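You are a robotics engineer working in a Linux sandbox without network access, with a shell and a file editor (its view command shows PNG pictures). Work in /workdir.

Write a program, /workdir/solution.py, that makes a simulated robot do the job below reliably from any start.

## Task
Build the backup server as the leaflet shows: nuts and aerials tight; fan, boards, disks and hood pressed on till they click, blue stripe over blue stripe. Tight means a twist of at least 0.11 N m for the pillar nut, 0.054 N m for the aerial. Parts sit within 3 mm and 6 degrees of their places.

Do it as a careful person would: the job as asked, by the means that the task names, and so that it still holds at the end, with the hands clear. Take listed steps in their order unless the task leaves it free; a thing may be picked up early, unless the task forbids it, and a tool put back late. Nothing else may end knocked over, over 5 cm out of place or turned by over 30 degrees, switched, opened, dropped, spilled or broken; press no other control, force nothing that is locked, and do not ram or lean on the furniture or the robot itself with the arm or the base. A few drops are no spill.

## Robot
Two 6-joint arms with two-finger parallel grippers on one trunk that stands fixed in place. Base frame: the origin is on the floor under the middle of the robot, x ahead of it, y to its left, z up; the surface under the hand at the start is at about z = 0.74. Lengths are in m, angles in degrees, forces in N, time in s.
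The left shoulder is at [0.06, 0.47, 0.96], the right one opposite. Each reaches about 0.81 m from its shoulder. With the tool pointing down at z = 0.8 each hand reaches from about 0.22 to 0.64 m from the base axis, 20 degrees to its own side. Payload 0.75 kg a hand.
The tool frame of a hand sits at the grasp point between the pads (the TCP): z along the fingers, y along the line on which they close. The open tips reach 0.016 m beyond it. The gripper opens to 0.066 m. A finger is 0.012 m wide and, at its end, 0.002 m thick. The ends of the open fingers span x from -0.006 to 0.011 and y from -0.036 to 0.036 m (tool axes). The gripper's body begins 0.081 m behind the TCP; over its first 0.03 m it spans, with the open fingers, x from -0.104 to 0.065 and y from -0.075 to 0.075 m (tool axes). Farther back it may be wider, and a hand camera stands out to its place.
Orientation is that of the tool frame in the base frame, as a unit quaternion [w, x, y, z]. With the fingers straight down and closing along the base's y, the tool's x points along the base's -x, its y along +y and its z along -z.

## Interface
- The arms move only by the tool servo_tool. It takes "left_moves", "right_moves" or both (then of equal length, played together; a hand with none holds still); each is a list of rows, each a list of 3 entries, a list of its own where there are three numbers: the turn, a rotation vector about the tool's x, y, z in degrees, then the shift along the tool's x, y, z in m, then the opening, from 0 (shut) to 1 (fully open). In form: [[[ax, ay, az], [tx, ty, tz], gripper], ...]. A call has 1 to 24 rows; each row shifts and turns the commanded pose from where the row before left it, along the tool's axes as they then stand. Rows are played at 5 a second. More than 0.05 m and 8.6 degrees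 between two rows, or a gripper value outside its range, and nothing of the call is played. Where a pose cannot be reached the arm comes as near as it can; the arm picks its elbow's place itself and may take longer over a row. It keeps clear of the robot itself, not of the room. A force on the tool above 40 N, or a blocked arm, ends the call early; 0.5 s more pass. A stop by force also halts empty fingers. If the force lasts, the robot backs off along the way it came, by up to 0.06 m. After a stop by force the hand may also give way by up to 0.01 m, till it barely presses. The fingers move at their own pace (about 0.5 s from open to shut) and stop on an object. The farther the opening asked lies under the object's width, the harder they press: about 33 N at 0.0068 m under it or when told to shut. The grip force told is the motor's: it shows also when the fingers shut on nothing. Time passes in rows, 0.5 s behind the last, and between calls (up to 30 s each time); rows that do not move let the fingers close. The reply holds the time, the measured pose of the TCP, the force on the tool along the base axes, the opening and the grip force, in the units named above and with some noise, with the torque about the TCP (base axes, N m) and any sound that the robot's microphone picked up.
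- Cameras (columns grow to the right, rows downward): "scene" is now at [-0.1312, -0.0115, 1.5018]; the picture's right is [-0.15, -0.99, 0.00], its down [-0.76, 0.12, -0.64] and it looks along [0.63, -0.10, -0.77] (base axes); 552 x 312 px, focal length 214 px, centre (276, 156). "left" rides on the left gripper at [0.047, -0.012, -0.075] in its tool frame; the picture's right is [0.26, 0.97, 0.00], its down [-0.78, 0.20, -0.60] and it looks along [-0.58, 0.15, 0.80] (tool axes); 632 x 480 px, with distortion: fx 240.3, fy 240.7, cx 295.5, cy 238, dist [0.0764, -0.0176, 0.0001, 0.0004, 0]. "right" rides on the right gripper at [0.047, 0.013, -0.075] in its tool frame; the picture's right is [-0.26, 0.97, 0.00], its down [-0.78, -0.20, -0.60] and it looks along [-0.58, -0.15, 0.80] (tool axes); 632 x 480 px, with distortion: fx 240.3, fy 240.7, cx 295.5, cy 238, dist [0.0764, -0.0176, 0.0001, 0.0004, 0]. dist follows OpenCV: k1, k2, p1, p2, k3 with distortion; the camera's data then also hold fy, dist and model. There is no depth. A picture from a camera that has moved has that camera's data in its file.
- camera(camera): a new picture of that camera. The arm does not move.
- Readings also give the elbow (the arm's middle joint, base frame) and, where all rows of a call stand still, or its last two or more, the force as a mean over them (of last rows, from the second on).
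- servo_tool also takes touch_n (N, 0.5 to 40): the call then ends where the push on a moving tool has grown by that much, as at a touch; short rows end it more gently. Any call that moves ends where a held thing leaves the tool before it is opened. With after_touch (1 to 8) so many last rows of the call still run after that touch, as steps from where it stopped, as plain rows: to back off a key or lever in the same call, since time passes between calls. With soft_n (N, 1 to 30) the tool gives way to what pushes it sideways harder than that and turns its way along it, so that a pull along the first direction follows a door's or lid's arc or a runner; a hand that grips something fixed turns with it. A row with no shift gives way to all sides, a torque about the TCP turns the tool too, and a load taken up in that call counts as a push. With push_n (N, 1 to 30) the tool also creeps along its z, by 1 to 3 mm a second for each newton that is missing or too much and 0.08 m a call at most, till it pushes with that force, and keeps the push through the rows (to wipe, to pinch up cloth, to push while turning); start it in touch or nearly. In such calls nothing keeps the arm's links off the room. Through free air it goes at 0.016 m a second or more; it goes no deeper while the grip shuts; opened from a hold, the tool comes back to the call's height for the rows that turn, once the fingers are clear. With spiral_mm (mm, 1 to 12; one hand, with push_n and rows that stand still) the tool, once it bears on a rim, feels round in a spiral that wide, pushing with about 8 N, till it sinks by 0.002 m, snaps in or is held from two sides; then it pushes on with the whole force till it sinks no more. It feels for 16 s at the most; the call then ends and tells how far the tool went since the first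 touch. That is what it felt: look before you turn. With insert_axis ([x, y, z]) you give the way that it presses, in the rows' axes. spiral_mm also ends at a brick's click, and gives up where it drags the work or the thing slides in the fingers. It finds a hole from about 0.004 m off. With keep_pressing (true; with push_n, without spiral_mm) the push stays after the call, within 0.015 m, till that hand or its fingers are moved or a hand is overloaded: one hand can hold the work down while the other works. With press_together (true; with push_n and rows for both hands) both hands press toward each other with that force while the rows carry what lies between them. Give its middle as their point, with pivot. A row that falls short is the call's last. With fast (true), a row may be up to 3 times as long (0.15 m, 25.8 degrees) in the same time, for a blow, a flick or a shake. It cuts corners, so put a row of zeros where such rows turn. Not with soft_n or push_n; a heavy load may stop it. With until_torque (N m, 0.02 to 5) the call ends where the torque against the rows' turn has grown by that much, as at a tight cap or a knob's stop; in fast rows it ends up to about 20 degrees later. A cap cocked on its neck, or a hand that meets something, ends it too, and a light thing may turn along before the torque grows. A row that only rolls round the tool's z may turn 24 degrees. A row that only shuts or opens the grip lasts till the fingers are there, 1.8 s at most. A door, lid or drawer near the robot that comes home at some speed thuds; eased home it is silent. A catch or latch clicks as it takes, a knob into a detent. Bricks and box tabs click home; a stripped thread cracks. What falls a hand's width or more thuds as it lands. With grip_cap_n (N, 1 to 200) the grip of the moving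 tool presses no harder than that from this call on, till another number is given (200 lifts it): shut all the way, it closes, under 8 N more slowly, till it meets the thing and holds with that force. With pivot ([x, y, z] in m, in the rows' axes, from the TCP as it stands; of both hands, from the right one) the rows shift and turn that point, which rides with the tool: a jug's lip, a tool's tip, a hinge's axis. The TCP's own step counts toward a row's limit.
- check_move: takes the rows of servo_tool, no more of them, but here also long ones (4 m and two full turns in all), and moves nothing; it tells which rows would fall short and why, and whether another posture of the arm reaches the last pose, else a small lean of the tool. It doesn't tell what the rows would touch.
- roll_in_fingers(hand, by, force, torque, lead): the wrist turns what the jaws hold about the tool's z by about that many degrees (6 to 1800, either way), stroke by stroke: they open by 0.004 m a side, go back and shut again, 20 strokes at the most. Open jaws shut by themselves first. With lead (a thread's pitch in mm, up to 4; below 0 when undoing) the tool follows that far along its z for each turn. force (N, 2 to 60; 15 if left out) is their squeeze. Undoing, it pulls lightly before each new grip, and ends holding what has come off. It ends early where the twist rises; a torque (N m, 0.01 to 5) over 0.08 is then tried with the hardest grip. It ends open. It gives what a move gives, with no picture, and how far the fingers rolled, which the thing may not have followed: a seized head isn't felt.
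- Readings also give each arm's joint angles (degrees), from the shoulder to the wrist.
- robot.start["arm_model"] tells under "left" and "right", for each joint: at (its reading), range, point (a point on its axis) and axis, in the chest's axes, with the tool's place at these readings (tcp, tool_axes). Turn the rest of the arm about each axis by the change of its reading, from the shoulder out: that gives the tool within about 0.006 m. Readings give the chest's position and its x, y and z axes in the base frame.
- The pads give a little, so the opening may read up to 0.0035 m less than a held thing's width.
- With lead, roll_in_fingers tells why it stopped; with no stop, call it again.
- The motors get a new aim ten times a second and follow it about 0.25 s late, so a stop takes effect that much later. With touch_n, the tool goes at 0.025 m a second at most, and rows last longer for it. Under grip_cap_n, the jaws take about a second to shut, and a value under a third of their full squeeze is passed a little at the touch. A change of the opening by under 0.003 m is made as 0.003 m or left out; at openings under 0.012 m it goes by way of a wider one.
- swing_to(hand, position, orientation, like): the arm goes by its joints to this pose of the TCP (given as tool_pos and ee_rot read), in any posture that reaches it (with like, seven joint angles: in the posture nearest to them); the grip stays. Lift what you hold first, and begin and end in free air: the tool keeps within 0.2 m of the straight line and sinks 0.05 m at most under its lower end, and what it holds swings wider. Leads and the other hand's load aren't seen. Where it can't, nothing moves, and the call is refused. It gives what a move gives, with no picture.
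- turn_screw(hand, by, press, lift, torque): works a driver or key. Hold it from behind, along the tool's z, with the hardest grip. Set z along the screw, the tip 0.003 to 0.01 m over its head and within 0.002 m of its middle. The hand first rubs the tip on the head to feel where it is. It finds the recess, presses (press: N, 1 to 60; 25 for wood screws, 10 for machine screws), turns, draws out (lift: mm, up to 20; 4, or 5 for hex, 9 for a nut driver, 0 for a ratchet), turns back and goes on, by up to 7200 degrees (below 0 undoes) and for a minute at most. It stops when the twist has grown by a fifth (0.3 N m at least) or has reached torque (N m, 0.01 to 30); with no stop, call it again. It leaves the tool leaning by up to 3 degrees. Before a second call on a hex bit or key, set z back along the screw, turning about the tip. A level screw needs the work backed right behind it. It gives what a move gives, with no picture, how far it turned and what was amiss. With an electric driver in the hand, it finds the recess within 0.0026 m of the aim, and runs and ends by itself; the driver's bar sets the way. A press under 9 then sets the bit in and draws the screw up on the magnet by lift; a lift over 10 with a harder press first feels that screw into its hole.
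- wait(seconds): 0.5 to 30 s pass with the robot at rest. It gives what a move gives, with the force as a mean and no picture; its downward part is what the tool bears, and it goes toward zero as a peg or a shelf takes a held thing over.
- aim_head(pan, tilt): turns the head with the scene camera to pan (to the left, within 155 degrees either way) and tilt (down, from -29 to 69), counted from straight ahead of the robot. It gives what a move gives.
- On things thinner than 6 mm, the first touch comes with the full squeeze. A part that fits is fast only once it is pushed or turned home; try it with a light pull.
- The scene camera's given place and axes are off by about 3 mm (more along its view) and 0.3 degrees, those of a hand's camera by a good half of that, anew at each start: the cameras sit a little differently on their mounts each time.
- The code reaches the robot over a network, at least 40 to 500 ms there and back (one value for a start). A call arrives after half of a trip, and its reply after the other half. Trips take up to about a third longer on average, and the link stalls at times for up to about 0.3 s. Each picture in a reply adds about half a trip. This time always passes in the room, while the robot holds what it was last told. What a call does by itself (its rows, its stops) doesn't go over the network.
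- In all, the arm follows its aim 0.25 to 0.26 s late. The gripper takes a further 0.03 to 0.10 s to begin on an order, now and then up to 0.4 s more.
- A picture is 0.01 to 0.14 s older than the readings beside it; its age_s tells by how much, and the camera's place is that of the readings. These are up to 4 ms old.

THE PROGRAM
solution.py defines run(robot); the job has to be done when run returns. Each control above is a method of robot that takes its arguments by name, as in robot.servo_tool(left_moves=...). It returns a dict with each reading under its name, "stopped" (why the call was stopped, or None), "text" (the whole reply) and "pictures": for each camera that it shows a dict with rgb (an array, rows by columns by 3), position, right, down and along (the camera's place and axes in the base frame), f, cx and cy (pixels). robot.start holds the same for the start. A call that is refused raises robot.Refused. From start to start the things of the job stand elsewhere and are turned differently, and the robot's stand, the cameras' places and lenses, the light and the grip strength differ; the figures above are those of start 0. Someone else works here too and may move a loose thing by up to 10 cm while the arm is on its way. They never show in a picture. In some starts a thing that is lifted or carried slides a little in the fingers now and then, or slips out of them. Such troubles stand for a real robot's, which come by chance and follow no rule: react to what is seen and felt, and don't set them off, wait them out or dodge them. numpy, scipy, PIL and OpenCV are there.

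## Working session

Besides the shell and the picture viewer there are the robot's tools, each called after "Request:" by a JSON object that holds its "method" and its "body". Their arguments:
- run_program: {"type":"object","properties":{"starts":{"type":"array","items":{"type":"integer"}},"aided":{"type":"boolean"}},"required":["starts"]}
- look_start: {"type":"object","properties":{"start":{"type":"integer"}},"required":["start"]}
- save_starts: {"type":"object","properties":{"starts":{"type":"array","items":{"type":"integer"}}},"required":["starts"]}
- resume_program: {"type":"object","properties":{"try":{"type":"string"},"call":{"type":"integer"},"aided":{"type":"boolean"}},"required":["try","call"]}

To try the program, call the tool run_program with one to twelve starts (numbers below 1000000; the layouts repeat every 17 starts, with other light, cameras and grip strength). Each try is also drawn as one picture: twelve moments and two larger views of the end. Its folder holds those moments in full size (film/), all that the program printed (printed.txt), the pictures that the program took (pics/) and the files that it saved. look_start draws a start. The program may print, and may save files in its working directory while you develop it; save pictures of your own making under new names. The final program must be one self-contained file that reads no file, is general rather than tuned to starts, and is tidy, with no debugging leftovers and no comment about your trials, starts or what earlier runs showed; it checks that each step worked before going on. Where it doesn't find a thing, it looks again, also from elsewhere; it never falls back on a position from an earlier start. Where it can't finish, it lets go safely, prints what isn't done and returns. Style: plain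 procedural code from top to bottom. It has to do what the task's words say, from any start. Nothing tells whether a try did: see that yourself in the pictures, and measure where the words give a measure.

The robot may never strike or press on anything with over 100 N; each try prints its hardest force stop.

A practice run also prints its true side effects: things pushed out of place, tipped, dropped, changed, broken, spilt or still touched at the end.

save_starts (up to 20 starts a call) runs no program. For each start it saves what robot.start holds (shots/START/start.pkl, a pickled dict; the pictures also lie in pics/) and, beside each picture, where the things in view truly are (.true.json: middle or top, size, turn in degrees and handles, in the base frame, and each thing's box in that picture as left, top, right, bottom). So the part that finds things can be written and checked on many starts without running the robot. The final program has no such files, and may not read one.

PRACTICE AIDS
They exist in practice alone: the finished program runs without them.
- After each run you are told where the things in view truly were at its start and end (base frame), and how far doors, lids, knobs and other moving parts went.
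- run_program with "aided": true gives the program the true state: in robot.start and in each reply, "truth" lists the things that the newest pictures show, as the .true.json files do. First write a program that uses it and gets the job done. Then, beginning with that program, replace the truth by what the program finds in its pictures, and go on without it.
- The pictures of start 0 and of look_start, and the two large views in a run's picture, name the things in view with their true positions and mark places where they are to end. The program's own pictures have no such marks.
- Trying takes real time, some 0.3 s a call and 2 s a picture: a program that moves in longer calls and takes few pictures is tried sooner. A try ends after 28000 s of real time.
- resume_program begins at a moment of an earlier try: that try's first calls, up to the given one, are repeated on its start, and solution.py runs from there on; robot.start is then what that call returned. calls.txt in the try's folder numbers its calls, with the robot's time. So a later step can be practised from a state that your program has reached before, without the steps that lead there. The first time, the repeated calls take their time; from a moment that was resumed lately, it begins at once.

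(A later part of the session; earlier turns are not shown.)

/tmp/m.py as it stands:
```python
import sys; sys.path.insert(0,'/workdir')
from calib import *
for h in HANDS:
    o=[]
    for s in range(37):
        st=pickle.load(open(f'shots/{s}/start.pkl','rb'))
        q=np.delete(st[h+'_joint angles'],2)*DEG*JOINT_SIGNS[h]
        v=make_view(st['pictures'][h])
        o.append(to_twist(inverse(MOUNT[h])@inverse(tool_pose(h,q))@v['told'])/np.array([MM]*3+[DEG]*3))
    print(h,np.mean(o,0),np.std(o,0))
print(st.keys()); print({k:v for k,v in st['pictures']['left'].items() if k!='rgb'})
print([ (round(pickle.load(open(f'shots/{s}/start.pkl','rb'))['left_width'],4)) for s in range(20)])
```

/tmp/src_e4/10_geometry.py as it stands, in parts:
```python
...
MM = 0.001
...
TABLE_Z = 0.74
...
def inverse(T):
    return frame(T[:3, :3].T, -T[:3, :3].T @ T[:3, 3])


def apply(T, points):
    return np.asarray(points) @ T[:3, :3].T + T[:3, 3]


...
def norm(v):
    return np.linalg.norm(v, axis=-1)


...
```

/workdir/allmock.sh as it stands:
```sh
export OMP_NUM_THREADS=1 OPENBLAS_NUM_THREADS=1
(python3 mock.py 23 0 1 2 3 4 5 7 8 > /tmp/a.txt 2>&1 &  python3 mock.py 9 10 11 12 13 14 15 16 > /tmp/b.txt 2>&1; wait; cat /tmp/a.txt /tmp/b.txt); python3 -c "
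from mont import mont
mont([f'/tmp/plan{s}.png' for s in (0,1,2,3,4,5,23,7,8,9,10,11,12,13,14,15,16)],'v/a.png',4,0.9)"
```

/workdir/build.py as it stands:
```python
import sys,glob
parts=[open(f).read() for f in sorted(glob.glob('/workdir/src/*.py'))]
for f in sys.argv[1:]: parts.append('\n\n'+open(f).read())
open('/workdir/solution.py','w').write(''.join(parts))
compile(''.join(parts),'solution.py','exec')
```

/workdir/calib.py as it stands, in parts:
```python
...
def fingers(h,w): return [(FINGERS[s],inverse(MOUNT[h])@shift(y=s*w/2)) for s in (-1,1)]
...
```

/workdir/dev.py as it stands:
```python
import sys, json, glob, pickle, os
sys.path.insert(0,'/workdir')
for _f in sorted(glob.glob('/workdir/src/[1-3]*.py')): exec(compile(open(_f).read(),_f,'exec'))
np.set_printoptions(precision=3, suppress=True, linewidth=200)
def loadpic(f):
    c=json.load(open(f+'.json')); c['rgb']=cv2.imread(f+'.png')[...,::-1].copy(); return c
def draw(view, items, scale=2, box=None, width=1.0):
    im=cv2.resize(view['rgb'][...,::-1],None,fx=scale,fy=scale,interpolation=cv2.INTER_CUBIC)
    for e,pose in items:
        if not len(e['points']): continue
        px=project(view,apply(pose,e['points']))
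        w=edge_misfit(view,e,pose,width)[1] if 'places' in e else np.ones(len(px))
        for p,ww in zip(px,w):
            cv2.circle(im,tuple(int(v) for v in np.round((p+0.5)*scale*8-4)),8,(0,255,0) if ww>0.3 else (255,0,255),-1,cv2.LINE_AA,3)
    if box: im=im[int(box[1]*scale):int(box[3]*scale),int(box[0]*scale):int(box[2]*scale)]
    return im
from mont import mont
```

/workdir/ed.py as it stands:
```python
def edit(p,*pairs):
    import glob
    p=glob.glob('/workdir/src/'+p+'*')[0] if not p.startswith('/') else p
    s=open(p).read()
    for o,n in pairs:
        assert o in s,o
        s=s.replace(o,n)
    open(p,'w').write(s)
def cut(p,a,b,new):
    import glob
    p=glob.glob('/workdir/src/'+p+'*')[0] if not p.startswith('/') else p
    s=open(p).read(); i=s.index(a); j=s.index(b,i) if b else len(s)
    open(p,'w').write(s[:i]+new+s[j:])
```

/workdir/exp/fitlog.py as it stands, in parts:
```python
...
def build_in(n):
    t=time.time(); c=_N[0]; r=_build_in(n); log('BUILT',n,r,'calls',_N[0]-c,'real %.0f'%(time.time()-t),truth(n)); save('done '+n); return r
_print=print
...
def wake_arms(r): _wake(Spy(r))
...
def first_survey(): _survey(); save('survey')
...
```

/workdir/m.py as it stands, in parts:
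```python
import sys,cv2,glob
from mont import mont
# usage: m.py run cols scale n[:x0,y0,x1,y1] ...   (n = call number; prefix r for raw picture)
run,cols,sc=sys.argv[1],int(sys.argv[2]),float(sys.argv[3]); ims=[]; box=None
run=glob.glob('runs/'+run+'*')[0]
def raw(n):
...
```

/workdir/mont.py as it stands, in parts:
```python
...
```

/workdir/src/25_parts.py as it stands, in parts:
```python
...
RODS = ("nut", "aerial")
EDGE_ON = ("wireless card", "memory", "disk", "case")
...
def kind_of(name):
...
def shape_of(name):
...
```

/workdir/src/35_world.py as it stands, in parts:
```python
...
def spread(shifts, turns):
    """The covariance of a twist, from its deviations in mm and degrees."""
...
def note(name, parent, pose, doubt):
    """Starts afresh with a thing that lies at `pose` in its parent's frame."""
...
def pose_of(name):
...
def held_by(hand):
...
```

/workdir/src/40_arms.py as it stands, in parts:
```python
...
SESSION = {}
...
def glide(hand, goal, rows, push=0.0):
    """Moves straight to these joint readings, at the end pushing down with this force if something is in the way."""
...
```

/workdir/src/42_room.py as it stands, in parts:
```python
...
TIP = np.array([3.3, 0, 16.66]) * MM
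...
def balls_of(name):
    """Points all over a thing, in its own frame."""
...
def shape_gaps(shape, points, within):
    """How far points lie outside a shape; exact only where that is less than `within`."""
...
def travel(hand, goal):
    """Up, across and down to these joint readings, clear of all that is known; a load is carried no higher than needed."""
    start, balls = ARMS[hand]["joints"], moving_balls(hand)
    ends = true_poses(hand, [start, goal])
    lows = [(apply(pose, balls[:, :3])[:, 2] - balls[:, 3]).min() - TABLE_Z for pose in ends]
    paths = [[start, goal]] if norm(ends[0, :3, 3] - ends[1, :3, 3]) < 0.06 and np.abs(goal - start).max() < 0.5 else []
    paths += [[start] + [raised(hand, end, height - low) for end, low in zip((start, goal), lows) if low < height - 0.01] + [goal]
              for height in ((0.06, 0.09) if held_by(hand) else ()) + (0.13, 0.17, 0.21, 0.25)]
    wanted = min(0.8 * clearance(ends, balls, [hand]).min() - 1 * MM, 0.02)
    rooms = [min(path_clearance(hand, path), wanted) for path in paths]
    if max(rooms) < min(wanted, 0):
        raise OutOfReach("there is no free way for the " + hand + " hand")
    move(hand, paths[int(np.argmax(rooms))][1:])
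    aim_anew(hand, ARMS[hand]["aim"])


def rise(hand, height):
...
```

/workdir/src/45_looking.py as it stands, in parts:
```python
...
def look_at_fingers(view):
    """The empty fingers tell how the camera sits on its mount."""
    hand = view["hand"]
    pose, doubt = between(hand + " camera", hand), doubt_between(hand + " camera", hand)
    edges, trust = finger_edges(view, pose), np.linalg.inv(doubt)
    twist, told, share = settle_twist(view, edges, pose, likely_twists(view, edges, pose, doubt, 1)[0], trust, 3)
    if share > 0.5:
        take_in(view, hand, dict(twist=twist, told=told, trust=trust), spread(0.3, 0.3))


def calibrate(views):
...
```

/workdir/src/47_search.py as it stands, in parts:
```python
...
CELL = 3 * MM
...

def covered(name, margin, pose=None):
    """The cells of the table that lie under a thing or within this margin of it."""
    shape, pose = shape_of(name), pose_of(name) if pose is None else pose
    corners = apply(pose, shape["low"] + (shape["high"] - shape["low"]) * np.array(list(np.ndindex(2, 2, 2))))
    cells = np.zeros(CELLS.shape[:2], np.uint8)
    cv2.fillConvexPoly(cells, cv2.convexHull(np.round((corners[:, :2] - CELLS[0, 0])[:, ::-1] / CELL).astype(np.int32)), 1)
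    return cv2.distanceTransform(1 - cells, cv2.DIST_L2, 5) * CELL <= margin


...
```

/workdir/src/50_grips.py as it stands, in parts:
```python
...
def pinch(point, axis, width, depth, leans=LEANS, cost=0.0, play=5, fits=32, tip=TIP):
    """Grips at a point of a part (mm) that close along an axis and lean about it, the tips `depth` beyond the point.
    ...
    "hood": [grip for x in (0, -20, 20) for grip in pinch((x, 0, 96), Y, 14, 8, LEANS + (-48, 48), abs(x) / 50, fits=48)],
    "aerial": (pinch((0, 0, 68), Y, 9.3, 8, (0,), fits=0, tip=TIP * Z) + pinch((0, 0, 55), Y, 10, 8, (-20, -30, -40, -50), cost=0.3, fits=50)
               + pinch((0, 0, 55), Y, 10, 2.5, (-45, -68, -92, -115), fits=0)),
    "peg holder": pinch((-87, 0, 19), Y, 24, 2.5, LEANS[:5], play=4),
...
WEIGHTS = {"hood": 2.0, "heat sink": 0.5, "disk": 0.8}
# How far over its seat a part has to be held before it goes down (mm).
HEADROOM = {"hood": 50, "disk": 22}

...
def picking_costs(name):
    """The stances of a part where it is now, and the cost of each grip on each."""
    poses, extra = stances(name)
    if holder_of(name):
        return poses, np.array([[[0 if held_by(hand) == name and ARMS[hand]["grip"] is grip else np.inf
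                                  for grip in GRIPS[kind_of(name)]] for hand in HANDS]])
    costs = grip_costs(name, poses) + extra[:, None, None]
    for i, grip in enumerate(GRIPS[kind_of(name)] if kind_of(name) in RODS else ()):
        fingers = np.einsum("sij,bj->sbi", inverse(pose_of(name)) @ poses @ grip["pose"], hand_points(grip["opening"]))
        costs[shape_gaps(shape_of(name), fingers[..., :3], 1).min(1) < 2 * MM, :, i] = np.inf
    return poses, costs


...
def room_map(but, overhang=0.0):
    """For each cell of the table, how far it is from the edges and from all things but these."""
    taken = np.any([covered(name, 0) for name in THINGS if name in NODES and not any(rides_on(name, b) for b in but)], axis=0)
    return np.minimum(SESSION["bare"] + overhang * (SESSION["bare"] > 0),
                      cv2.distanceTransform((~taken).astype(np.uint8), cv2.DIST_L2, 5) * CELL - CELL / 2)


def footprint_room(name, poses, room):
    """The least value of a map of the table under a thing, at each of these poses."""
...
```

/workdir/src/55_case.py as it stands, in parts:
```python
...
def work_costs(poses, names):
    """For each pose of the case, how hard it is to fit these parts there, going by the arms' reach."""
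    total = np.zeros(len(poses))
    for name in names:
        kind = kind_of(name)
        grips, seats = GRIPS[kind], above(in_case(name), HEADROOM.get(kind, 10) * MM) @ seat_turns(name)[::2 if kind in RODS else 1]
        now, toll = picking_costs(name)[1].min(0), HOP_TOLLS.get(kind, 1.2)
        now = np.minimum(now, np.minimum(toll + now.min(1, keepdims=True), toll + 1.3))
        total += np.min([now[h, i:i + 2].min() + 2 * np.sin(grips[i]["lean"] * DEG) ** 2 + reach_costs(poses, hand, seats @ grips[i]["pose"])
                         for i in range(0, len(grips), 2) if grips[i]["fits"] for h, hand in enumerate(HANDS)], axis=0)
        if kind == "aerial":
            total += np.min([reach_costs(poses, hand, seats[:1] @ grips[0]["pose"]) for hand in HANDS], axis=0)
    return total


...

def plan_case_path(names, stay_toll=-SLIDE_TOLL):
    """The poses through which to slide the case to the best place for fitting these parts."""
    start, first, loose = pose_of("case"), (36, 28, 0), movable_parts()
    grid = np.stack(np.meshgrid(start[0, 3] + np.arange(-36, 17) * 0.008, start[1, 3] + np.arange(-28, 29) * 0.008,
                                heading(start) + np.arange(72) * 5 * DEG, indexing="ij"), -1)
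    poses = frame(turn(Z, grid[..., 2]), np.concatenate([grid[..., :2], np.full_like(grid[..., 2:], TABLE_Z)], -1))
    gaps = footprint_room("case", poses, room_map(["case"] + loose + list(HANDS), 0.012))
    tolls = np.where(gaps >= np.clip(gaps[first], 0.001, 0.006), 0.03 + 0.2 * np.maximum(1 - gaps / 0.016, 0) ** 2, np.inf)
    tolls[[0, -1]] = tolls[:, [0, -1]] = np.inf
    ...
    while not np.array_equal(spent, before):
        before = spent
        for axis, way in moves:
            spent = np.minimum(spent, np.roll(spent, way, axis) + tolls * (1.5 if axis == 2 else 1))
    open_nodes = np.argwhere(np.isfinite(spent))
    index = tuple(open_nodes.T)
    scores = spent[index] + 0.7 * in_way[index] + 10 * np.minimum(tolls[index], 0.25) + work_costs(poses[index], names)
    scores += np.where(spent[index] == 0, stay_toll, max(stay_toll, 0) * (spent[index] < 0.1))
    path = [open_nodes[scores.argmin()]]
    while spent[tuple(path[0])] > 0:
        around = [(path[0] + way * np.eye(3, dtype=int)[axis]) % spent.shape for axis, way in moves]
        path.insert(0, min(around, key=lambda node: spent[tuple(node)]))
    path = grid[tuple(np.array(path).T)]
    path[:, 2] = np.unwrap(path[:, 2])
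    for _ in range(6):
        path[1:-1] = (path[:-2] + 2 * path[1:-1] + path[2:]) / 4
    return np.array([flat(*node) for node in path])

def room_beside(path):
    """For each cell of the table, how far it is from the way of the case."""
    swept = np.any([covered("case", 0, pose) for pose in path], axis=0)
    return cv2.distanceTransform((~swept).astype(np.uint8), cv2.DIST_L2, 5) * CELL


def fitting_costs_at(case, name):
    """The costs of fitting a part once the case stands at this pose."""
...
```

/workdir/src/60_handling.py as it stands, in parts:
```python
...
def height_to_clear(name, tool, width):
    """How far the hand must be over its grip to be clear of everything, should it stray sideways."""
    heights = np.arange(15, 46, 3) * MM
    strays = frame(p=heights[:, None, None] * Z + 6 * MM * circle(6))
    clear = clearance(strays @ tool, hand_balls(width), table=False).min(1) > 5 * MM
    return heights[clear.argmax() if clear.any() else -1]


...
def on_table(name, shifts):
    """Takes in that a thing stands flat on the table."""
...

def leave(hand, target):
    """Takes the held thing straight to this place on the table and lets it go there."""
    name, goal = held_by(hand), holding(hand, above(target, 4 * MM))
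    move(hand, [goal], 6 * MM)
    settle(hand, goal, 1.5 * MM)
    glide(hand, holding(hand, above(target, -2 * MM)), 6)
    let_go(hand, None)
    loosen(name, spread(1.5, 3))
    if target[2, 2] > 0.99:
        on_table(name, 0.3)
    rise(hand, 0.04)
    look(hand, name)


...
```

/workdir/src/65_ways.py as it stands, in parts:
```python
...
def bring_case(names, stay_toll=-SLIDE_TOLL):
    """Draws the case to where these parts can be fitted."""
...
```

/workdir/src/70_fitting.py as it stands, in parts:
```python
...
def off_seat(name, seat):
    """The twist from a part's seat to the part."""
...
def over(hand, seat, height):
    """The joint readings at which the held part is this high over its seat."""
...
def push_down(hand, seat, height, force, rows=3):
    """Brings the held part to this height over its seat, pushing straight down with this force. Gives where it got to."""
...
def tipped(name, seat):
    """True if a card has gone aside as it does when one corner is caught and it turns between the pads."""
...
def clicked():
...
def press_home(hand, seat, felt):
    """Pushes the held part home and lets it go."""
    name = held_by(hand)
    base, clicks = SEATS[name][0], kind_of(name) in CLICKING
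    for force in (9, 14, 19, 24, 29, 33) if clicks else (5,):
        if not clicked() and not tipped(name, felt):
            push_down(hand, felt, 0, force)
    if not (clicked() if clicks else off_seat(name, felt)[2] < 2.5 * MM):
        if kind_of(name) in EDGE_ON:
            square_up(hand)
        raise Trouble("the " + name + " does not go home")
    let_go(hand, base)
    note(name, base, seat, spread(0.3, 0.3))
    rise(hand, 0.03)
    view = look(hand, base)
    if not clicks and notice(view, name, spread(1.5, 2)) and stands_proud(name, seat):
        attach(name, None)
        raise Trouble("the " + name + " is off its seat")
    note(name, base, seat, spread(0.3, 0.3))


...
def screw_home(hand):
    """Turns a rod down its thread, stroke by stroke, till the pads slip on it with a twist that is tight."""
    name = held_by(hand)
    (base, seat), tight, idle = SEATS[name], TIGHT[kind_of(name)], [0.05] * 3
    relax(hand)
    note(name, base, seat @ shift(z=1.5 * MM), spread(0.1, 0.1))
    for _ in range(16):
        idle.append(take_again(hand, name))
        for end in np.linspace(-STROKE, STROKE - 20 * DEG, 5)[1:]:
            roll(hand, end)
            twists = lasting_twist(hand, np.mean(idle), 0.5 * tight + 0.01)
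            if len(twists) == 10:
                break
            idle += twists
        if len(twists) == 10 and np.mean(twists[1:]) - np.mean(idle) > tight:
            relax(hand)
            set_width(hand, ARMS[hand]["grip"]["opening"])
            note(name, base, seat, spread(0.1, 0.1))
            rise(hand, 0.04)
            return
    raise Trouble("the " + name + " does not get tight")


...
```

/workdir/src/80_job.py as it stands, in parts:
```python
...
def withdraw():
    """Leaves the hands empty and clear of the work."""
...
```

```bash
cd /workdir && python3 m.py 054_start79 3 0.9 r290 r297 r306 r303 r330 r333
```

```text
(no output)
```

View /workdir/v/a.png

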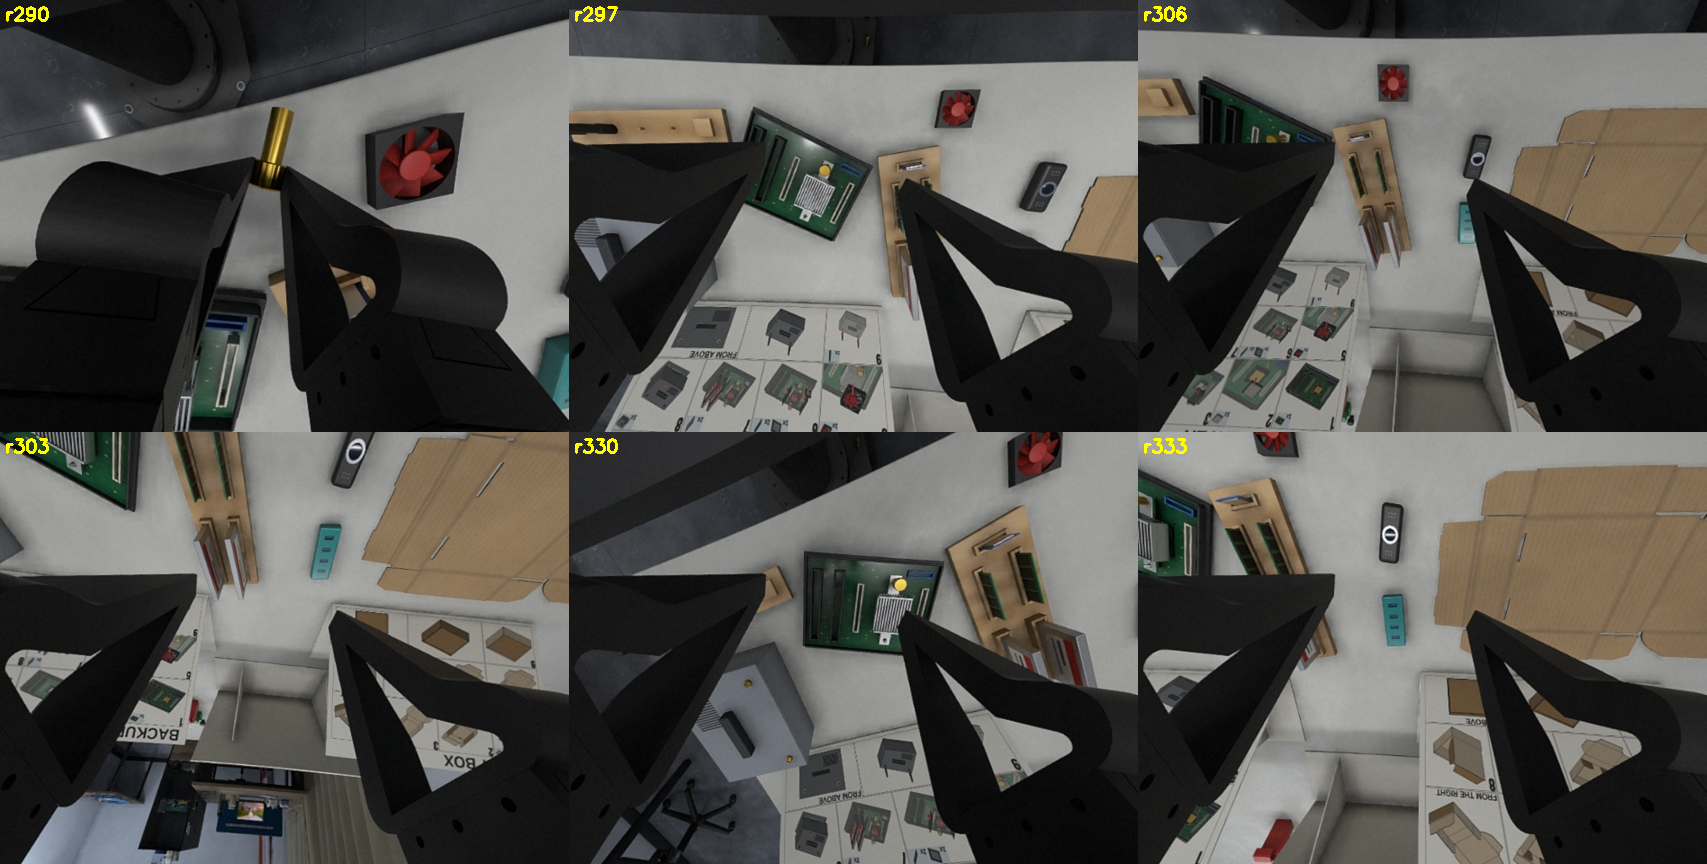

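```bash
cd /workdir && for d in runs/04[4-9]* runs/05*; do [ -f $d/log.txt ] && { n=$(grep -c " pick done" $d/log.txt); echo "$d picks $n: $(grep -B3 'left the tool' $d/log.txt | grep -v 'see \|held ' | sed 's/  */ /g; s/the held thing left the tool.*measured one/LEFT/' | cut -c1-70 | tr '\n' '|')"; }; done | cut -c1-400
```

```text
runs/045_start1 picks 7: [195] line_up left [-33 0 22 0 0] 0.013999999999999999|
runs/045_start2 picks 6: 
runs/045_start3 picks 6: 
runs/045_start5 picks 6: [75] pick done 14s ('F [-0.7 -3.7 6.2] T [ 0.05 -0.17 -0.07] w 9.3 sq |[77] carrying [565.5 -27.7 740. -54.9 0. -0. ] [ 3.8 0.4 0.4 2.5 -0.2 |
runs/046_start1 picks 6: 
runs/047_start51 picks 17: 
runs/047_start53 picks 21: 
runs/047_start54 picks 19: 
runs/047_start55 picks 20: 
runs/048_start52 picks 4: 
runs/048_start53 picks 20: 
runs/048_start55 picks 19: 
runs/048_start56 picks 12: 
runs/048_start57 picks 5: [114] pick done 13s ('F [0. 2.4 4.8] T [-0.08 -0.06 -0.07] w 36.3 sq 3|
runs/048_start58 picks 18: 
runs/048_start59 picks 17: 
runs/048_start60 picks 20: 
runs/049_start58 picks 0: 
runs/050_start61 picks 11: 
runs/050_start62 picks 11: 
runs/050_start63 picks 23: [293] pick done 10s ('F [ 1.2 -0.1 6.2] T [ 0.09 0.03 -0.08] w 14.5 sq|--|[843] next_hop aerial 2 . .|[843] next_hop done 5s |[843] put left [ 548 246 740 -120 0]|
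runs/050_start64 picks 21: 
runs/050_start65 picks 19: 
runs/050_start66 picks 20: 
runs/050_start67 picks 22: 
runs/051_start67 picks 0: 
runs/052_start67 picks 0: 
runs/054_start68 picks 19: 
runs/054_start69 picks 21: 
runs/054_start70 picks 21: 
runs/054_start71 picks 22: 
runs/054_start72 picks 24: 
runs/054_start78 picks 17: 
runs/054_start79 picks 8: [290] put left [ 344 342 740 -135 0]|
runs/054_start80 picks 22: [535] pick done 12s ('F [ 1.1 -1.4 2.3] T [0.01 0.01 0.08] w 8.9 sq 33|
```

```bash
cd /workdir && cat > /tmp/e.py <<'E'
from ed import *
edit('50',('''    "aerial": (pinch((0, 0, 68), Y, 9.3, 8, (0,), fits=0, tip=TIP * Z) + pinch((0, 0, 55), Y, 10, 8, (-20, -30, -40, -50), cost=0.3, fits=50)
''','''    "aerial": (pinch((0, 0, 16), Y, 13.6, 7, (0,), play=9, fits=0, tip=TIP * Z)
               + pinch((0, 0, 14), Y, 13.6, 6, (-20, -30, -40, -50), cost=0.3, play=7, fits=50)
'''),
('''# How far over its seat a part has to be held before it goes down (mm).
HEADROOM = {"hood": 50, "disk": 22}''','''# How far the hand must be able to go straight up from a part on its seat (mm).
HEADROOM = {"hood": 50, "disk": 22, "aerial": 60}'''),
('''        costs[shape_gaps(shape_of(name), fingers[..., :3], 1).min(1) < 2 * MM, :, i] = np.inf
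''','''        beside = norm((inverse(pose_of(name)) @ poses @ grip["pads"])[:, :2, 3]) > 7 * MM
        costs[beside | (shape_gaps(shape_of(name), fingers[..., :3], 1).min(1) < 2 * MM), :, i] = np.inf
'''),
('''    return np.minimum(SESSION["bare"] + overhang * (SESSION["bare"] > 0),
                      cv2.distanceTransform((~taken).astype(np.uint8), cv2.DIST_L2, 5) * CELL - CELL / 2)
''','''    return np.minimum(SESSION["bare"] + overhang * (SESSION["bare"] > 0), distance_from(taken) - CELL / 2)
'''))
edit('47',('''    return cv2.distanceTransform(1 - cells, cv2.DIST_L2, 5) * CELL <= margin
''','''    return distance_from(cells > 0) <= margin
'''),('''def covered(name, margin, pose=None):
''','''def distance_from(cells):
    return cv2.distanceTransform((~cells).astype(np.uint8), cv2.DIST_L2, 5) * CELL


def covered(name, margin, pose=None):
'''))
edit('55',('''        now = np.minimum(now, np.minimum(toll + now.min(1, keepdims=True), toll + 1.3))
''','''        if now.min() > 1.5 and kind in RODS and pose_of(name)[2, 3] < TABLE_Z + 0.01:
            total += 5 * np.maximum(1 - footprint_room("case", poses, distance_from(covered(name, 0))) / 0.06, 0)
        now = np.minimum(now, np.minimum(toll + now.min(1, keepdims=True), toll + 1.3))
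'''),
('''    swept = np.any([covered("case", 0, pose) for pose in path], axis=0)
    return cv2.distanceTransform((~swept).astype(np.uint8), cv2.DIST_L2, 5) * CELL
''','''    return distance_from(np.any([covered("case", 0, pose) for pose in path], axis=0))
'''),
('''    path = [open_nodes[scores.argmin()]]
''','''    path = [open_nodes[best_stand(poses[index], scores, names)]]
'''),
('''def plan_case_path(''','''def blocked(case, name):
    """True if something would be in the way of fitting a part once the case stands at this pose."""
    costs = fitting_costs_at(case, name)
    return not np.isfinite((costs + picking_costs(name)[1].min(0) if kind_of(name) in EDGE_ON else costs).min())


def best_stand(poses, scores, names):
    """The number of the best pose for the case, counting the parts that could not be fitted there."""
    tried = {}
    while len(tried) < 25 and scores.min() < min(tried.values(), default=np.inf):
        best = scores.argmin()
        tried[best] = scores[best] + sum(6 * 0.8 ** i * blocked(poses[best], name) for i, name in enumerate(names))
        scores = np.where(np.abs((poses - poses[best]) * (0.1, 0.1, 0, 1)).max((1, 2)) < 0.012, np.inf, scores)
    return min(tried, key=tried.get)


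def plan_case_path('''))
edit('60',('heights = np.arange(15, 46, 3) * MM','heights = np.arange(15, 91, 3) * MM'),
('''    return heights[clear.argmax() if clear.any() else -1]
''','''    return heights[clear.argmax()] if clear.any() else 0.045
'''),
('''def leave(hand, target):''','''def back_off(hand, name):
    """Lifts the open hand clear of a part."""
    top, tips = apply(pose_of(name), balls_of(name)[:, :3])[:, 2].max(), apply(pose_of(hand), TIP)[2]
    rise(hand, max(0.04, top - tips + 0.01))


def leave(hand, target):'''),
('''        on_table(name, 0.3)
    rise(hand, 0.04)
''','''        on_table(name, 0.3)
    back_off(hand, name)
'''))
edit('70',('''            note(name, base, seat, spread(0.1, 0.1))
            rise(hand, 0.04)
''','''            note(name, base, seat, spread(0.1, 0.1))
            back_off(hand, name)
'''),('''spread(0.3, 0.3))
    rise(hand, 0.05)
''','''spread(0.3, 0.3))
    back_off(hand, name)
'''),
('''    for force in (9, 14, 19, 24, 29, 33) if clicks else (5,):
        if not clicked() and not tipped(name, felt):
            push_down(hand, felt, 0, force)
''','''    for forces in ((9, 14, 19, 24), (14, 24, 29, 33)) if clicks else ((5,),):
        for force in forces:
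            if not clicked() and not tipped(name, felt):
                push_down(hand, felt, 0, force)
        if clicks and not clicked():
            glide(hand, over(hand, felt, off_seat(name, felt)[2] + 3 * MM), 4)
'''))
edit('42',('((0.06, 0.09) if held_by(hand) else ())','((0.035, 0.06, 0.09) if held_by(hand) else ())'))
E
PYTHONPATH=. python3 /tmp/e.py; bash allmock.sh 2>&1 | cut -c1-260
```

```text
23 heat:l0 v fan:l-8 v nut :r-67 v case:r8@45 ->0.36,0.02,-101 proc:l0 heat:l0 nut :r-82 v nut :l-44 v nut :l0 nut :l0 fan:l-8 wire:l0 memo:l0 memo:l0 disk:l0 disk:l8 hood:r8 aeri:r-30 aeri:l0 aeri:r-20 aeri:r0 OK | calls 786 rows 3940 est 1417s cpu 66
0 heat:l0 v fan:l0 v nut :l-52 v case:l32@13 ->0.34,0.02,169 proc:r0 heat:l0 nut :l0 nut :r-82 v nut :r-52 v nut :r0 fan:l0 cards hood:r0 aeri:r0 aeri:r0 OK | calls 804 rows 4111 est 1465s cpu 55
1 heat:l0 v fan:l0 v case:r32@77 ->0.38,0.06,-112 proc:l-16 heat:l0 nut :r-52 v nut :l0 nut :r-82 v nut :r-44 v nut :l0 fan:l0 cards hood:r16 aeri:r-40 aeri:l0 aeri:r0 OK | calls 806 rows 4130 est 1471s cpu 64
2 heat:l0 v fan:l0 v nut :l-67 v case:l-16@0 ->0.44,0.11,84 proc:l0 heat:l0 nut :l-67 v nut :l0 nut :l0 fan:l0 wire:l16 memo:l0 memo:l0 disk:l0 disk:l8 hood:r-40 aeri:r-20 aeri:l0 aeri:r-50 aeri:l0 OK | calls 788 rows 4192 est 1469s cpu 48
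3 heat:l0 v fan:r0 v nut :l-67 v case:l0@-79 ->0.53,0.06,23 case:l-24@45 ->0.35,0.09,93 proc:l-8 heat:l0 nut :l0 nut :r-82 v nut :r-44 v nut :r0 fan:r-8 cards hood:r-24 aeri:r0 aeri:r-30 aeri:l0 OK | calls 835 rows 4458 est 1560s cpu 57
4 heat:l0 v case:l0@45 ->0.42,0.15,81 proc:l0 heat:l0 nut :r-52 v nut :l0 nut :r-44 v nut :l0 fan:l0 cards hood:r-48 aeri:r-20 aeri:l0 aeri:r0 v aeri:l0 OK | calls 787 rows 4294 est 1488s cpu 61
5 fan:l0 v case:r32@45 ->0.58,-0.02,-69 case:r40@13 ->0.57,0.01,-23 case:l-16@-79 ->0.42,0.05,5 proc:r16 heat:l-8 nut :r-67 v nut :r0 nut :r-44 v nut :l0 fan:l0 wire:l0 memo:l0 memo:l0 disk:l-8 disk:l-8 hood:r-32 aeri:r-20 aeri:l0 aeri:r-50 aeri:l0 OK | calls 
7 heat:l0 v case:l16@-79 ->0.39,0.06,-4 proc:l-8 heat:l0 nut :r-67 v nut :r0 nut :r-82 v nut :r-44 v nut :l0 fan:l0 cards hood:r-32 aeri:r-30 aeri:l0 aeri:r-40 aeri:l0 OK | calls 797 rows 4174 est 1472s cpu 69
8 fan:l0 v case:l0@-79 ->0.44,0.10,28 proc:l0 heat:l0 nut :r-82 v nut :l-52 v nut :l0 nut :l-52 v nut :l0 fan:l0 cards hood:r-40 aeri:l-20 aeri:l0 aeri:l-30 aeri:l0 OK | calls 781 rows 4019 est 1429s cpu 65
9 heat:l0 v nut :l-38 v case:r24@45 ->0.39,0.05,-108 proc:l-8 heat:l0 nut :l0 nut :l-112 v nut :l-52 v nut :l0 fan:l0 cards hood:r16 aeri:r0 v aeri:l0 aeri:r0 OK | calls 799 rows 4119 est 1463s cpu 63
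10 fan:l8 v case:l-24@45 ->0.36,-0.00,10 proc:r0 heat:l0 ROOMinf peg :r16 >1.0 nut :r-67 v nut :r0 nut :r-52 v nut :r0 fan:l0 wire:l-8 memo:l0 memo:l0 disk:l0 disk:l-8 hood:r0 aeri:r0 aeri:r-30 aeri:l0 OK | calls 769 rows 4030 est 1421s cpu 53
11 heat:l0 v fan:l0 v case:l32@13 ->0.34,0.04,163 proc:r-8 heat:l0 nut :l-67 v nut :l0 nut :l-44 v nut :l0 fan:l0 cards hood:r8 aeri:r0 aeri:r0 OK | calls 784 rows 3921 est 1411s cpu 55
12 fan:l0 v nut :l-38 v case:l0@45 ->0.45,0.14,45 proc:l0 heat:l0 nut :l-97 v nut :l-44 v nut :l0 nut :l0 fan:l0 cards hood:r-48 aeri:l-20 aeri:l0 aeri:l-30 aeri:l0 OK | calls 773 rows 3862 est 1391s cpu 58
13 heat:l0 v nut :l-38 v case:l8@13 ->0.45,0.10,26 proc:l0 heat:l0 nut :l0 nut :l-127 v nut :l-44 v nut :l0 fan:l0 cards hood:r-40 aeri:l-20 aeri:l0 aeri:r0 v aeri:l0 OK | calls 795 rows 4099 est 1456s cpu 54
14 fan:l0 v nut :r-52 v case:r16@45 ->0.38,0.03,-100 proc:r16 heat:l0 nut :l-67 v nut :l0 nut :l0 fan:l0 wire:l0 memo:l0 memo:l0 disk:l0 disk:l8 hood:r8 aeri:r-40 aeri:l0 aeri:r0 OK | calls 751 rows 3704 est 1342s cpu 49
15 heat:l0 v nut :l-44 v case:l16@-79 ->0.37,0.06,1 proc:r8 heat:l0 nut :r-52 v nut :r0 nut :l0 fan:l0 cards hood:r-24 aeri:r-20 aeri:l0 aeri:r-40 aeri:l0 OK | calls 766 rows 3980 est 1409s cpu 51
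16 heat:l0 v case:l0@13 ->0.44,0.06,18 proc:l0 heat:l0 nut :l-97 v nut :l-44 v nut :l0 nut :l-67 v nut :l0 fan:l0 wire:l-8 memo:l0 memo:l0 disk:l0 disk:l-8 hood:r-32 aeri:r-20 aeri:l0 aeri:l-30 aeri:l0 OK | calls 764 rows 3849 est 1381s cpu 65
```

```bash
cd /workdir && cat > exp/e_aer.py <<'E'
def run(robot):
    try:
        wake_arms(robot); first_survey()
        if work_costs(pose_of('case')[None],['hood','aerial 1','aerial 2'])[0]>3: bring_case(['hood','aerial 1','aerial 2'])
        for n in ('hood','aerial 1','aerial 2'): build_in(n)
        withdraw()
    except (RuntimeError,Trouble) as e: _print('ABORT',e)
MAXSET[0]=4
E
python3 build.py exp/dev.py exp/fitlog.py exp/e_aer.py
```

```text
(no output)
```

Request:
{"method": "run_program", "body": {"starts": [71,72,68,69,73,74], "aided": true}}

```text
start 71: the program ran to its end; ended at 830 s after 504 calls; force stops 0; side effects: none; picture: runs/055_start71/film.png
truly, at the start (base frame, m): server case middle [0.547, 0.045, 0.757], turned -92.0 degrees; processor middle [0.318, -0.053, 0.764], turned -82.0 degrees; heat sink middle [0.342, 0.106, 0.753], turned -90.0 degrees; pillar nut middle [0.394, 0.161, 0.747], turned -158.0 degrees; pillar nut middle [0.382, -0.191, 0.747], turned 4.0 degrees; cooling fan middle [0.413, -0.054, 0.746], turned -97.0 degrees; memory module middle [0.431, 0.277, 0.769], turned -95.0 degrees; memory module middle [0.427, 0.233, 0.769], turned -95.0 degrees; wireless card middle [0.366, 0.261, 0.77], turned -95.0 degrees; hard disk middle [0.547, 0.266, 0.789], turned -95.0 degrees; hard disk middle [0.543, 0.223, 0.789], turned -95.0 degrees; server hood middle [0.544, -0.185, 0.792], turned -5.0 degrees; aerial middle [0.338, -0.189, 0.796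], turned -82.0 degrees; aerial middle [0.344, -0.234, 0.796], turned -82.0 degrees; slotted holder middle [0.478, 0.251, 0.754], turned -95.0 degrees; peg holder middle [0.331, -0.14, 0.751], turned -82.0 degrees
truly, at the end (base frame, m): server case middle [0.455, 0.029, 0.757], turned 77.0 degrees; processor middle [0.318, -0.054, 0.764], turned -83.0 degrees; heat sink middle [0.342, 0.106, 0.753], turned -90.0 degrees; pillar nut middle [0.382, -0.191, 0.747], turned 4.0 degrees; cooling fan middle [0.32, 0.029, 0.746], turned -90.0 degrees; memory module middle [0.431, 0.277, 0.769], turned -95.0 degrees; memory module middle [0.427, 0.233, 0.769], turned -95.0 degrees; wireless card middle [0.366, 0.261, 0.77], turned -95.0 degrees; hard disk middle [0.547, 0.266, 0.789], turned -95.0 degrees; hard disk middle [0.543, 0.223, 0.789], turned -95.0 degrees; server hood middle [0.455, 0.029, 0.802], turned 76.0 degrees; aerial middle [0.387, -0.032, 0.882], turned 31.0 degrees; aerial middle [0.422, 0.114, 0.882], turned 97.0 degrees; webcam middle [0.425, 0.425, 0.749], turned -6.0 degrees; brown pizza box left front ear middle [0.378, 0.581, 0.741], turned to -0.0 degrees (shut 90.0, open 0.0); brown pizza box inner wall middle [0.485, 0.524, 0.741], turned to -0.0 degrees (shut 90.0, open 0.0)
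truly, parts that move: brown pizza box left front ear turns from 90 (shut) to 0 (open) degrees: -0 at the start, -0 to -0 on the way, -0 at the end; brown pizza box inner wall turns from 90 (shut) to 0 (open) degrees: -0 at the start, -0 to -0 on the way, -0 at the end
[335] Setback with the aerial 2: the aerial 2 does not go in
[419] Setback with the aerial 2: the aerial 2 does not go in

start 72: the program ran to its end; ended at 525 s after 292 calls; force stops 0; side effects: none; picture: runs/055_start72/film.png
truly, at the start (base frame, m): server case middle [0.478, 0.067, 0.757], turned 92.0 degrees; processor middle [0.351, 0.012, 0.764], turned -89.0 degrees; heat sink middle [0.339, 0.17, 0.753], turned -162.0 degrees; pillar nut middle [0.308, -0.23, 0.747], turned 170.0 degrees; pillar nut middle [0.294, -0.178, 0.747], turned -96.0 degrees; cooling fan middle [0.319, 0.28, 0.746], turned -115.0 degrees; memory module middle [0.456, 0.328, 0.769], turned -95.0 degrees; memory module middle [0.452, 0.284, 0.769], turned -95.0 degrees; wireless card middle [0.391, 0.312, 0.77], turned -95.0 degrees; hard disk middle [0.573, 0.317, 0.789], turned -95.0 degrees; hard disk middle [0.568, 0.273, 0.789], turned -95.0 degrees; server hood middle [0.536, -0.127, 0.792], turned 0.0 degrees; aerial middle [0.354, -0.125, 0.796], turned -89.0 degrees; aerial middle [0.355, -0.17, 0.796], turned -89.0 degrees; peg holder middle [0.353, -0.075, 0.751], turned -89.0 degrees; slotted holder middle [0.503, 0.301, 0.754], turned -95.0 degrees
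truly, at the end (base frame, m): server case middle [0.476, 0.092, 0.757], turned 40.0 degrees; processor middle [0.351, 0.012, 0.764], turned -89.0 degrees; heat sink middle [0.339, 0.17, 0.753], turned -162.0 degrees; pillar nut middle [0.308, -0.23, 0.747], turned 170.0 degrees; pillar nut middle [0.294, -0.178, 0.747], turned -96.0 degrees; cooling fan middle [0.319, 0.28, 0.746], turned -115.0 degrees; memory module middle [0.456, 0.328, 0.769], turned -95.0 degrees; memory module middle [0.452, 0.284, 0.769], turned -95.0 degrees; wireless card middle [0.391, 0.312, 0.77], turned -95.0 degrees; hard disk middle [0.573, 0.317, 0.789], turned -95.0 degrees; hard disk middle [0.568, 0.273, 0.789], turned -95.0 degrees; server hood middle [0.476, 0.092, 0.802], turned 40.0 degrees; aerial middle [0.385, 0.083, 0.882], turned 81.0 degrees; aerial middle [0.5, 0.18, 0.882], turned -65.0 degrees; webcam middle [0.425, 0.475, 0.749], turned -6.0 degrees; brown pizza box left front ear middle [0.378, 0.631, 0.741], turned to -0.0 degrees (shut 90.0, open 0.0)
truly, parts that move: brown pizza box left front ear turns from 90 (shut) to 0 (open) degrees: -0 at the start, -0 to -0 on the way, -0 at the end

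start 68: the program ran to its end; ended at 76 s after 36 calls; force stops 0; side effects: none; picture: runs/055_start68/film.png
truly, at the start (base frame, m): server case middle [0.513, -0.009, 0.757], turned -96.0 degrees; processor middle [0.313, -0.097, 0.764], turned -91.0 degrees; heat sink middle [0.309, 0.056, 0.753], turned -94.0 degrees; pillar nut middle [0.382, -0.076, 0.747], turned 24.0 degrees; pillar nut middle [0.234, -0.302, 0.747], turned -164.0 degrees; cooling fan middle [0.331, -0.012, 0.746], turned -92.0 degrees; memory module middle [0.359, 0.196, 0.769], turned -85.0 degrees; memory module middle [0.363, 0.153, 0.769], turned -85.0 degrees; wireless card middle [0.298, 0.17, 0.77], turned -85.0 degrees; hard disk middle [0.476, 0.206, 0.789], turned -85.0 degrees; hard disk middle [0.479, 0.162, 0.789], turned -85.0 degrees; server hood middle [0.461, -0.218, 0.792], turned -2.0 degrees; aerial middle [0.312, -0.234, 0.796], turned -91.0 degrees; aerial middle [0.311, -0.279, 0.796], turned -91.0 degrees; peg holder middle [0.312, -0.184, 0.751], turned -91.0 degrees; slotted holder middle [0.41, 0.178, 0.754], turned -85.0 degrees
truly, at the end (base frame, m): server case middle [0.513, -0.009, 0.757], turned -96.0 degrees; processor middle [0.313, -0.097, 0.764], turned -91.0 degrees; heat sink middle [0.373, 0.051, 0.753], turned -94.0 degrees; pillar nut middle [0.382, -0.076, 0.747], turned 24.0 degrees; pillar nut middle [0.234, -0.302, 0.747], turned -164.0 degrees; cooling fan middle [0.331, -0.012, 0.746], turned -92.0 degrees; memory module middle [0.359, 0.196, 0.769], turned -85.0 degrees; memory module middle [0.363, 0.153, 0.769], turned -85.0 degrees; wireless card middle [0.298, 0.17, 0.77], turned -85.0 degrees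; hard disk middle [0.476, 0.206, 0.789], turned -85.0 degrees; server hood middle [0.461, -0.218, 0.792], turned -2.0 degrees; aerial middle [0.312, -0.234, 0.796], turned -91.0 degrees; aerial middle [0.311, -0.279, 0.796], turned -91.0 degrees; slotted holder middle [0.41, 0.178, 0.754], turned -85.0 degrees; peg holder middle [0.312, -0.184, 0.751], turned -91.0 degrees; webcam middle [0.375, 0.375, 0.749], turned -6.0 degrees
truly, parts that move: brown pizza box left front ear turns from 90 (shut) to 0 (open) degrees: -0 at the start, -0 to -0 on the way, -0 at the end
ABORT the heat sink is not where it was

start 69: the program ran to its end; ended at 486 s after 307 calls; force stops 0; side effects: none; picture: runs/055_start69/film.png
truly, at the start (base frame, m): server case middle [0.557, -0.017, 0.757], turned -83.0 degrees; processor middle [0.338, -0.078, 0.764], turned -98.0 degrees; heat sink middle [0.387, 0.008, 0.753], turned -95.0 degrees; pillar nut middle [0.323, -0.147, 0.761], turned 60.0 degrees; pillar nut middle [0.353, -0.249, 0.747], turned -175.0 degrees; cooling fan middle [0.372, 0.125, 0.746], turned -19.0 degrees; memory module middle [0.462, 0.257, 0.769], turned -95.0 degrees; memory module middle [0.458, 0.213, 0.769], turned -95.0 degrees; wireless card middle [0.397, 0.24, 0.77], turned -95.0 degrees; hard disk middle [0.578, 0.247, 0.789], turned -95.0 degrees; hard disk middle [0.575, 0.203, 0.789], turned -95.0 degrees; server hood middle [0.524, -0.247, 0.792], turned 2.0 degrees; aerial middle [0.319, -0.214, 0.796], turned -98.0 degrees; aerial middle [0.312, -0.258, 0.796], turned -98.0 degrees; peg holder middle [0.326, -0.164, 0.751], turned -98.0 degrees; slotted holder middle [0.509, 0.231, 0.754], turned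 -95.0 degrees
truly, at the end (base frame, m): server case middle [0.447, -0.026, 0.757], turned 89.0 degrees; processor middle [0.338, -0.079, 0.764], turned -98.0 degrees; heat sink middle [0.316, 0.028, 0.753], turned 0.0 degrees; pillar nut middle [0.322, -0.148, 0.761], turned 60.0 degrees; pillar nut middle [0.353, -0.249, 0.747], turned -175.0 degrees; cooling fan middle [0.372, 0.125, 0.746], turned -19.0 degrees; memory module middle [0.462, 0.257, 0.769], turned -95.0 degrees; memory module middle [0.458, 0.213, 0.769], turned -95.0 degrees; wireless card middle [0.397, 0.24, 0.77], turned -95.0 degrees; hard disk middle [0.578, 0.247, 0.789], turned -95.0 degrees; hard disk middle [0.575, 0.203, 0.789], turned -95.0 degrees; server hood middle [0.447, -0.026, 0.802], turned 89.0 degrees; aerial middle [0.394, -0.1, 0.882], turned 14.0 degrees; aerial middle [0.396, 0.05, 0.882], turned 0.0 degrees; brown pizza box left front ear middle [0.378, 0.531, 0.741], turned to -0.0 degrees (shut 90.0, open 0.0); webcam middle [0.425, 0.375, 0.749], turned -6.0 degrees
truly, parts that move: brown pizza box left front ear turns from 90 (shut) to 0 (open) degrees: -0 at the start, -0 to -0 on the way, -0 at the end; brown pizza box left side turns from 90 (shut) to 0 (open) degrees: -0 at the start, -0 to -0 on the way, -0 at the end

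start 73: the program ran to its end; ended at 87 s after 58 calls; force stops 0; side effects: none; picture: runs/055_start73/film.png
truly, at the start (base frame, m): server case middle [0.603, -0.029, 0.757], turned -95.0 degrees; processor middle [0.416, -0.109, 0.764], turned -96.0 degrees; heat sink middle [0.6, 0.295, 0.753], turned 91.0 degrees; pillar nut middle [0.335, -0.102, 0.747], turned 130.0 degrees; pillar nut middle [0.358, -0.288, 0.753], turned 172.0 degrees; cooling fan middle [0.406, 0.032, 0.746], turned -148.0 degrees; memory module middle [0.417, 0.21, 0.769], turned -90.0 degrees; memory module middle [0.417, 0.166, 0.769], turned -90.0 degrees; wireless card middle [0.354, 0.188, 0.77], turned -90.0 degrees; hard disk middle [0.534, 0.21, 0.789], turned -90.0 degrees; hard disk middle [0.534, 0.166, 0.789], turned -90.0 degrees; server hood middle [0.568, -0.236, 0.792], turned -7.0 degrees; aerial middle [0.402, -0.245, 0.796], turned -96.0 degrees; aerial middle [0.398, -0.29, 0.796], turned -96.0 degrees; peg holder middle [0.407, -0.195, 0.751], turned -96.0 degrees; slotted holder middle [0.467, 0.188, 0.754], turned -90.0 degrees
truly, at the end (base frame, m): server case middle [0.603, -0.029, 0.757], turned -95.0 degrees; processor middle [0.416, -0.109, 0.764], turned -96.0 degrees; heat sink middle [0.6, 0.295, 0.753], turned 91.0 degrees; pillar nut middle [0.335, -0.102, 0.747], turned 130.0 degrees; pillar nut middle [0.358, -0.288, 0.753], turned 172.0 degrees; cooling fan middle [0.406, 0.032, 0.746], turned -148.0 degrees; memory module middle [0.417, 0.21, 0.769], turned -90.0 degrees; memory module middle [0.417, 0.166, 0.769], turned -90.0 degrees; wireless card middle [0.354, 0.188, 0.77], turned -90.0 degrees; hard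 disk middle [0.534, 0.21, 0.789], turned -90.0 degrees; hard disk middle [0.534, 0.166, 0.789], turned -90.0 degrees; server hood middle [0.568, -0.236, 0.792], turned -7.0 degrees; aerial middle [0.402, -0.245, 0.796], turned -96.0 degrees; aerial middle [0.398, -0.29, 0.796], turned -96.0 degrees; brown pizza box left front ear middle [0.428, 0.531, 0.741], turned to -0.0 degrees (shut 90.0, open 0.0); webcam middle [0.475, 0.375, 0.749], turned -6.0 degrees
truly, parts that move: brown pizza box left front ear turns from 90 (shut) to 0 (open) degrees: -0 at the start, -0 to -0 on the way, -0 at the end; brown pizza box left side turns from 90 (shut) to 0 (open) degrees: -0 at the start, -0 to -0 on the way, -0 at the end; brown pizza box inner wall turns from 90 (shut) to 0 (open) degrees: -0 at the start, -0 to -0 on the way, -0 at the end; brown pizza box wall top turns from 90 (shut) to 0 (open) degrees: -0 at the start, -0 to -0 on the way, -0 at the end
ABORT not found: nut 2

start 74: the program ran to its end; ended at 698 s after 350 calls; force stops 0; side effects: none; picture: runs/055_start74/film.png
truly, at the start (base frame, m): server case middle [0.448, 0.027, 0.757], turned -95.0 degrees; processor middle [0.224, -0.019, 0.764], turned -93.0 degrees; heat sink middle [0.301, 0.097, 0.753], turned 161.0 degrees; pillar nut middle [0.301, 0.011, 0.747], turned 133.0 degrees; pillar nut middle [0.276, -0.096, 0.747], turned 67.0 degrees; cooling fan middle [0.321, -0.05, 0.746], turned 87.0 degrees; memory module middle [0.324, 0.255, 0.769], turned -95.0 degrees; memory module middle [0.32, 0.211, 0.769], turned -95.0 degrees; wireless card middle [0.26, 0.239, 0.77], turned -95.0 degrees; hard disk middle [0.441, 0.244, 0.789], turned -95.0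 degrees; hard disk middle [0.437, 0.201, 0.789], turned -95.0 degrees; server hood middle [0.438, -0.191, 0.792], turned 7.0 degrees; aerial middle [0.216, -0.156, 0.796], turned -93.0 degrees; aerial middle [0.214, -0.201, 0.796], turned -93.0 degrees; slotted holder middle [0.372, 0.229, 0.754], turned -95.0 degrees; webcam middle [0.325, 0.425, 0.749], turned -6.0 degrees
truly, at the end (base frame, m): server case middle [0.393, 0.004, 0.757], turned -90.0 degrees; processor middle [0.224, -0.019, 0.764], turned -93.0 degrees; heat sink middle [0.268, 0.105, 0.753], turned 166.0 degrees; pillar nut middle [0.301, 0.011, 0.747], turned 134.0 degrees; pillar nut middle [0.276, -0.096, 0.747], turned 67.0 degrees; cooling fan middle [0.41, 0.346, 0.746], turned -29.0 degrees; memory module middle [0.324, 0.255, 0.769], turned -95.0 degrees; memory module middle [0.32, 0.211, 0.769], turned -95.0 degrees; wireless card middle [0.26, 0.239, 0.77], turned -95.0 degrees; hard disk middle [0.441, 0.244, 0.789], turned -95.0 degrees; hard disk middle [0.437, 0.201, 0.789], turned -95.0 degrees; server hood middle [0.393, 0.004, 0.802], turned -91.0 degrees; aerial middle [0.446, 0.078, 0.882], turned 107.0 degrees; aerial middle [0.445, -0.072, 0.882], turned 134.0 degrees; webcam middle [0.325, 0.425, 0.749], turned -6.0 degrees; brown pizza box left front ear middle [0.278, 0.581, 0.741], turned to -0.0 degrees (shut 90.0, open 0.0)
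truly, parts that move: brown pizza box left front ear turns from 90 (shut) to 0 (open) degrees: -0 at the start, -0 to -0 on the way, -0 at the end; brown pizza box inner wall turns from 90 (shut) to 0 (open) degrees: -0 at the start, -0 to -0 on the way, -0 at the end
```

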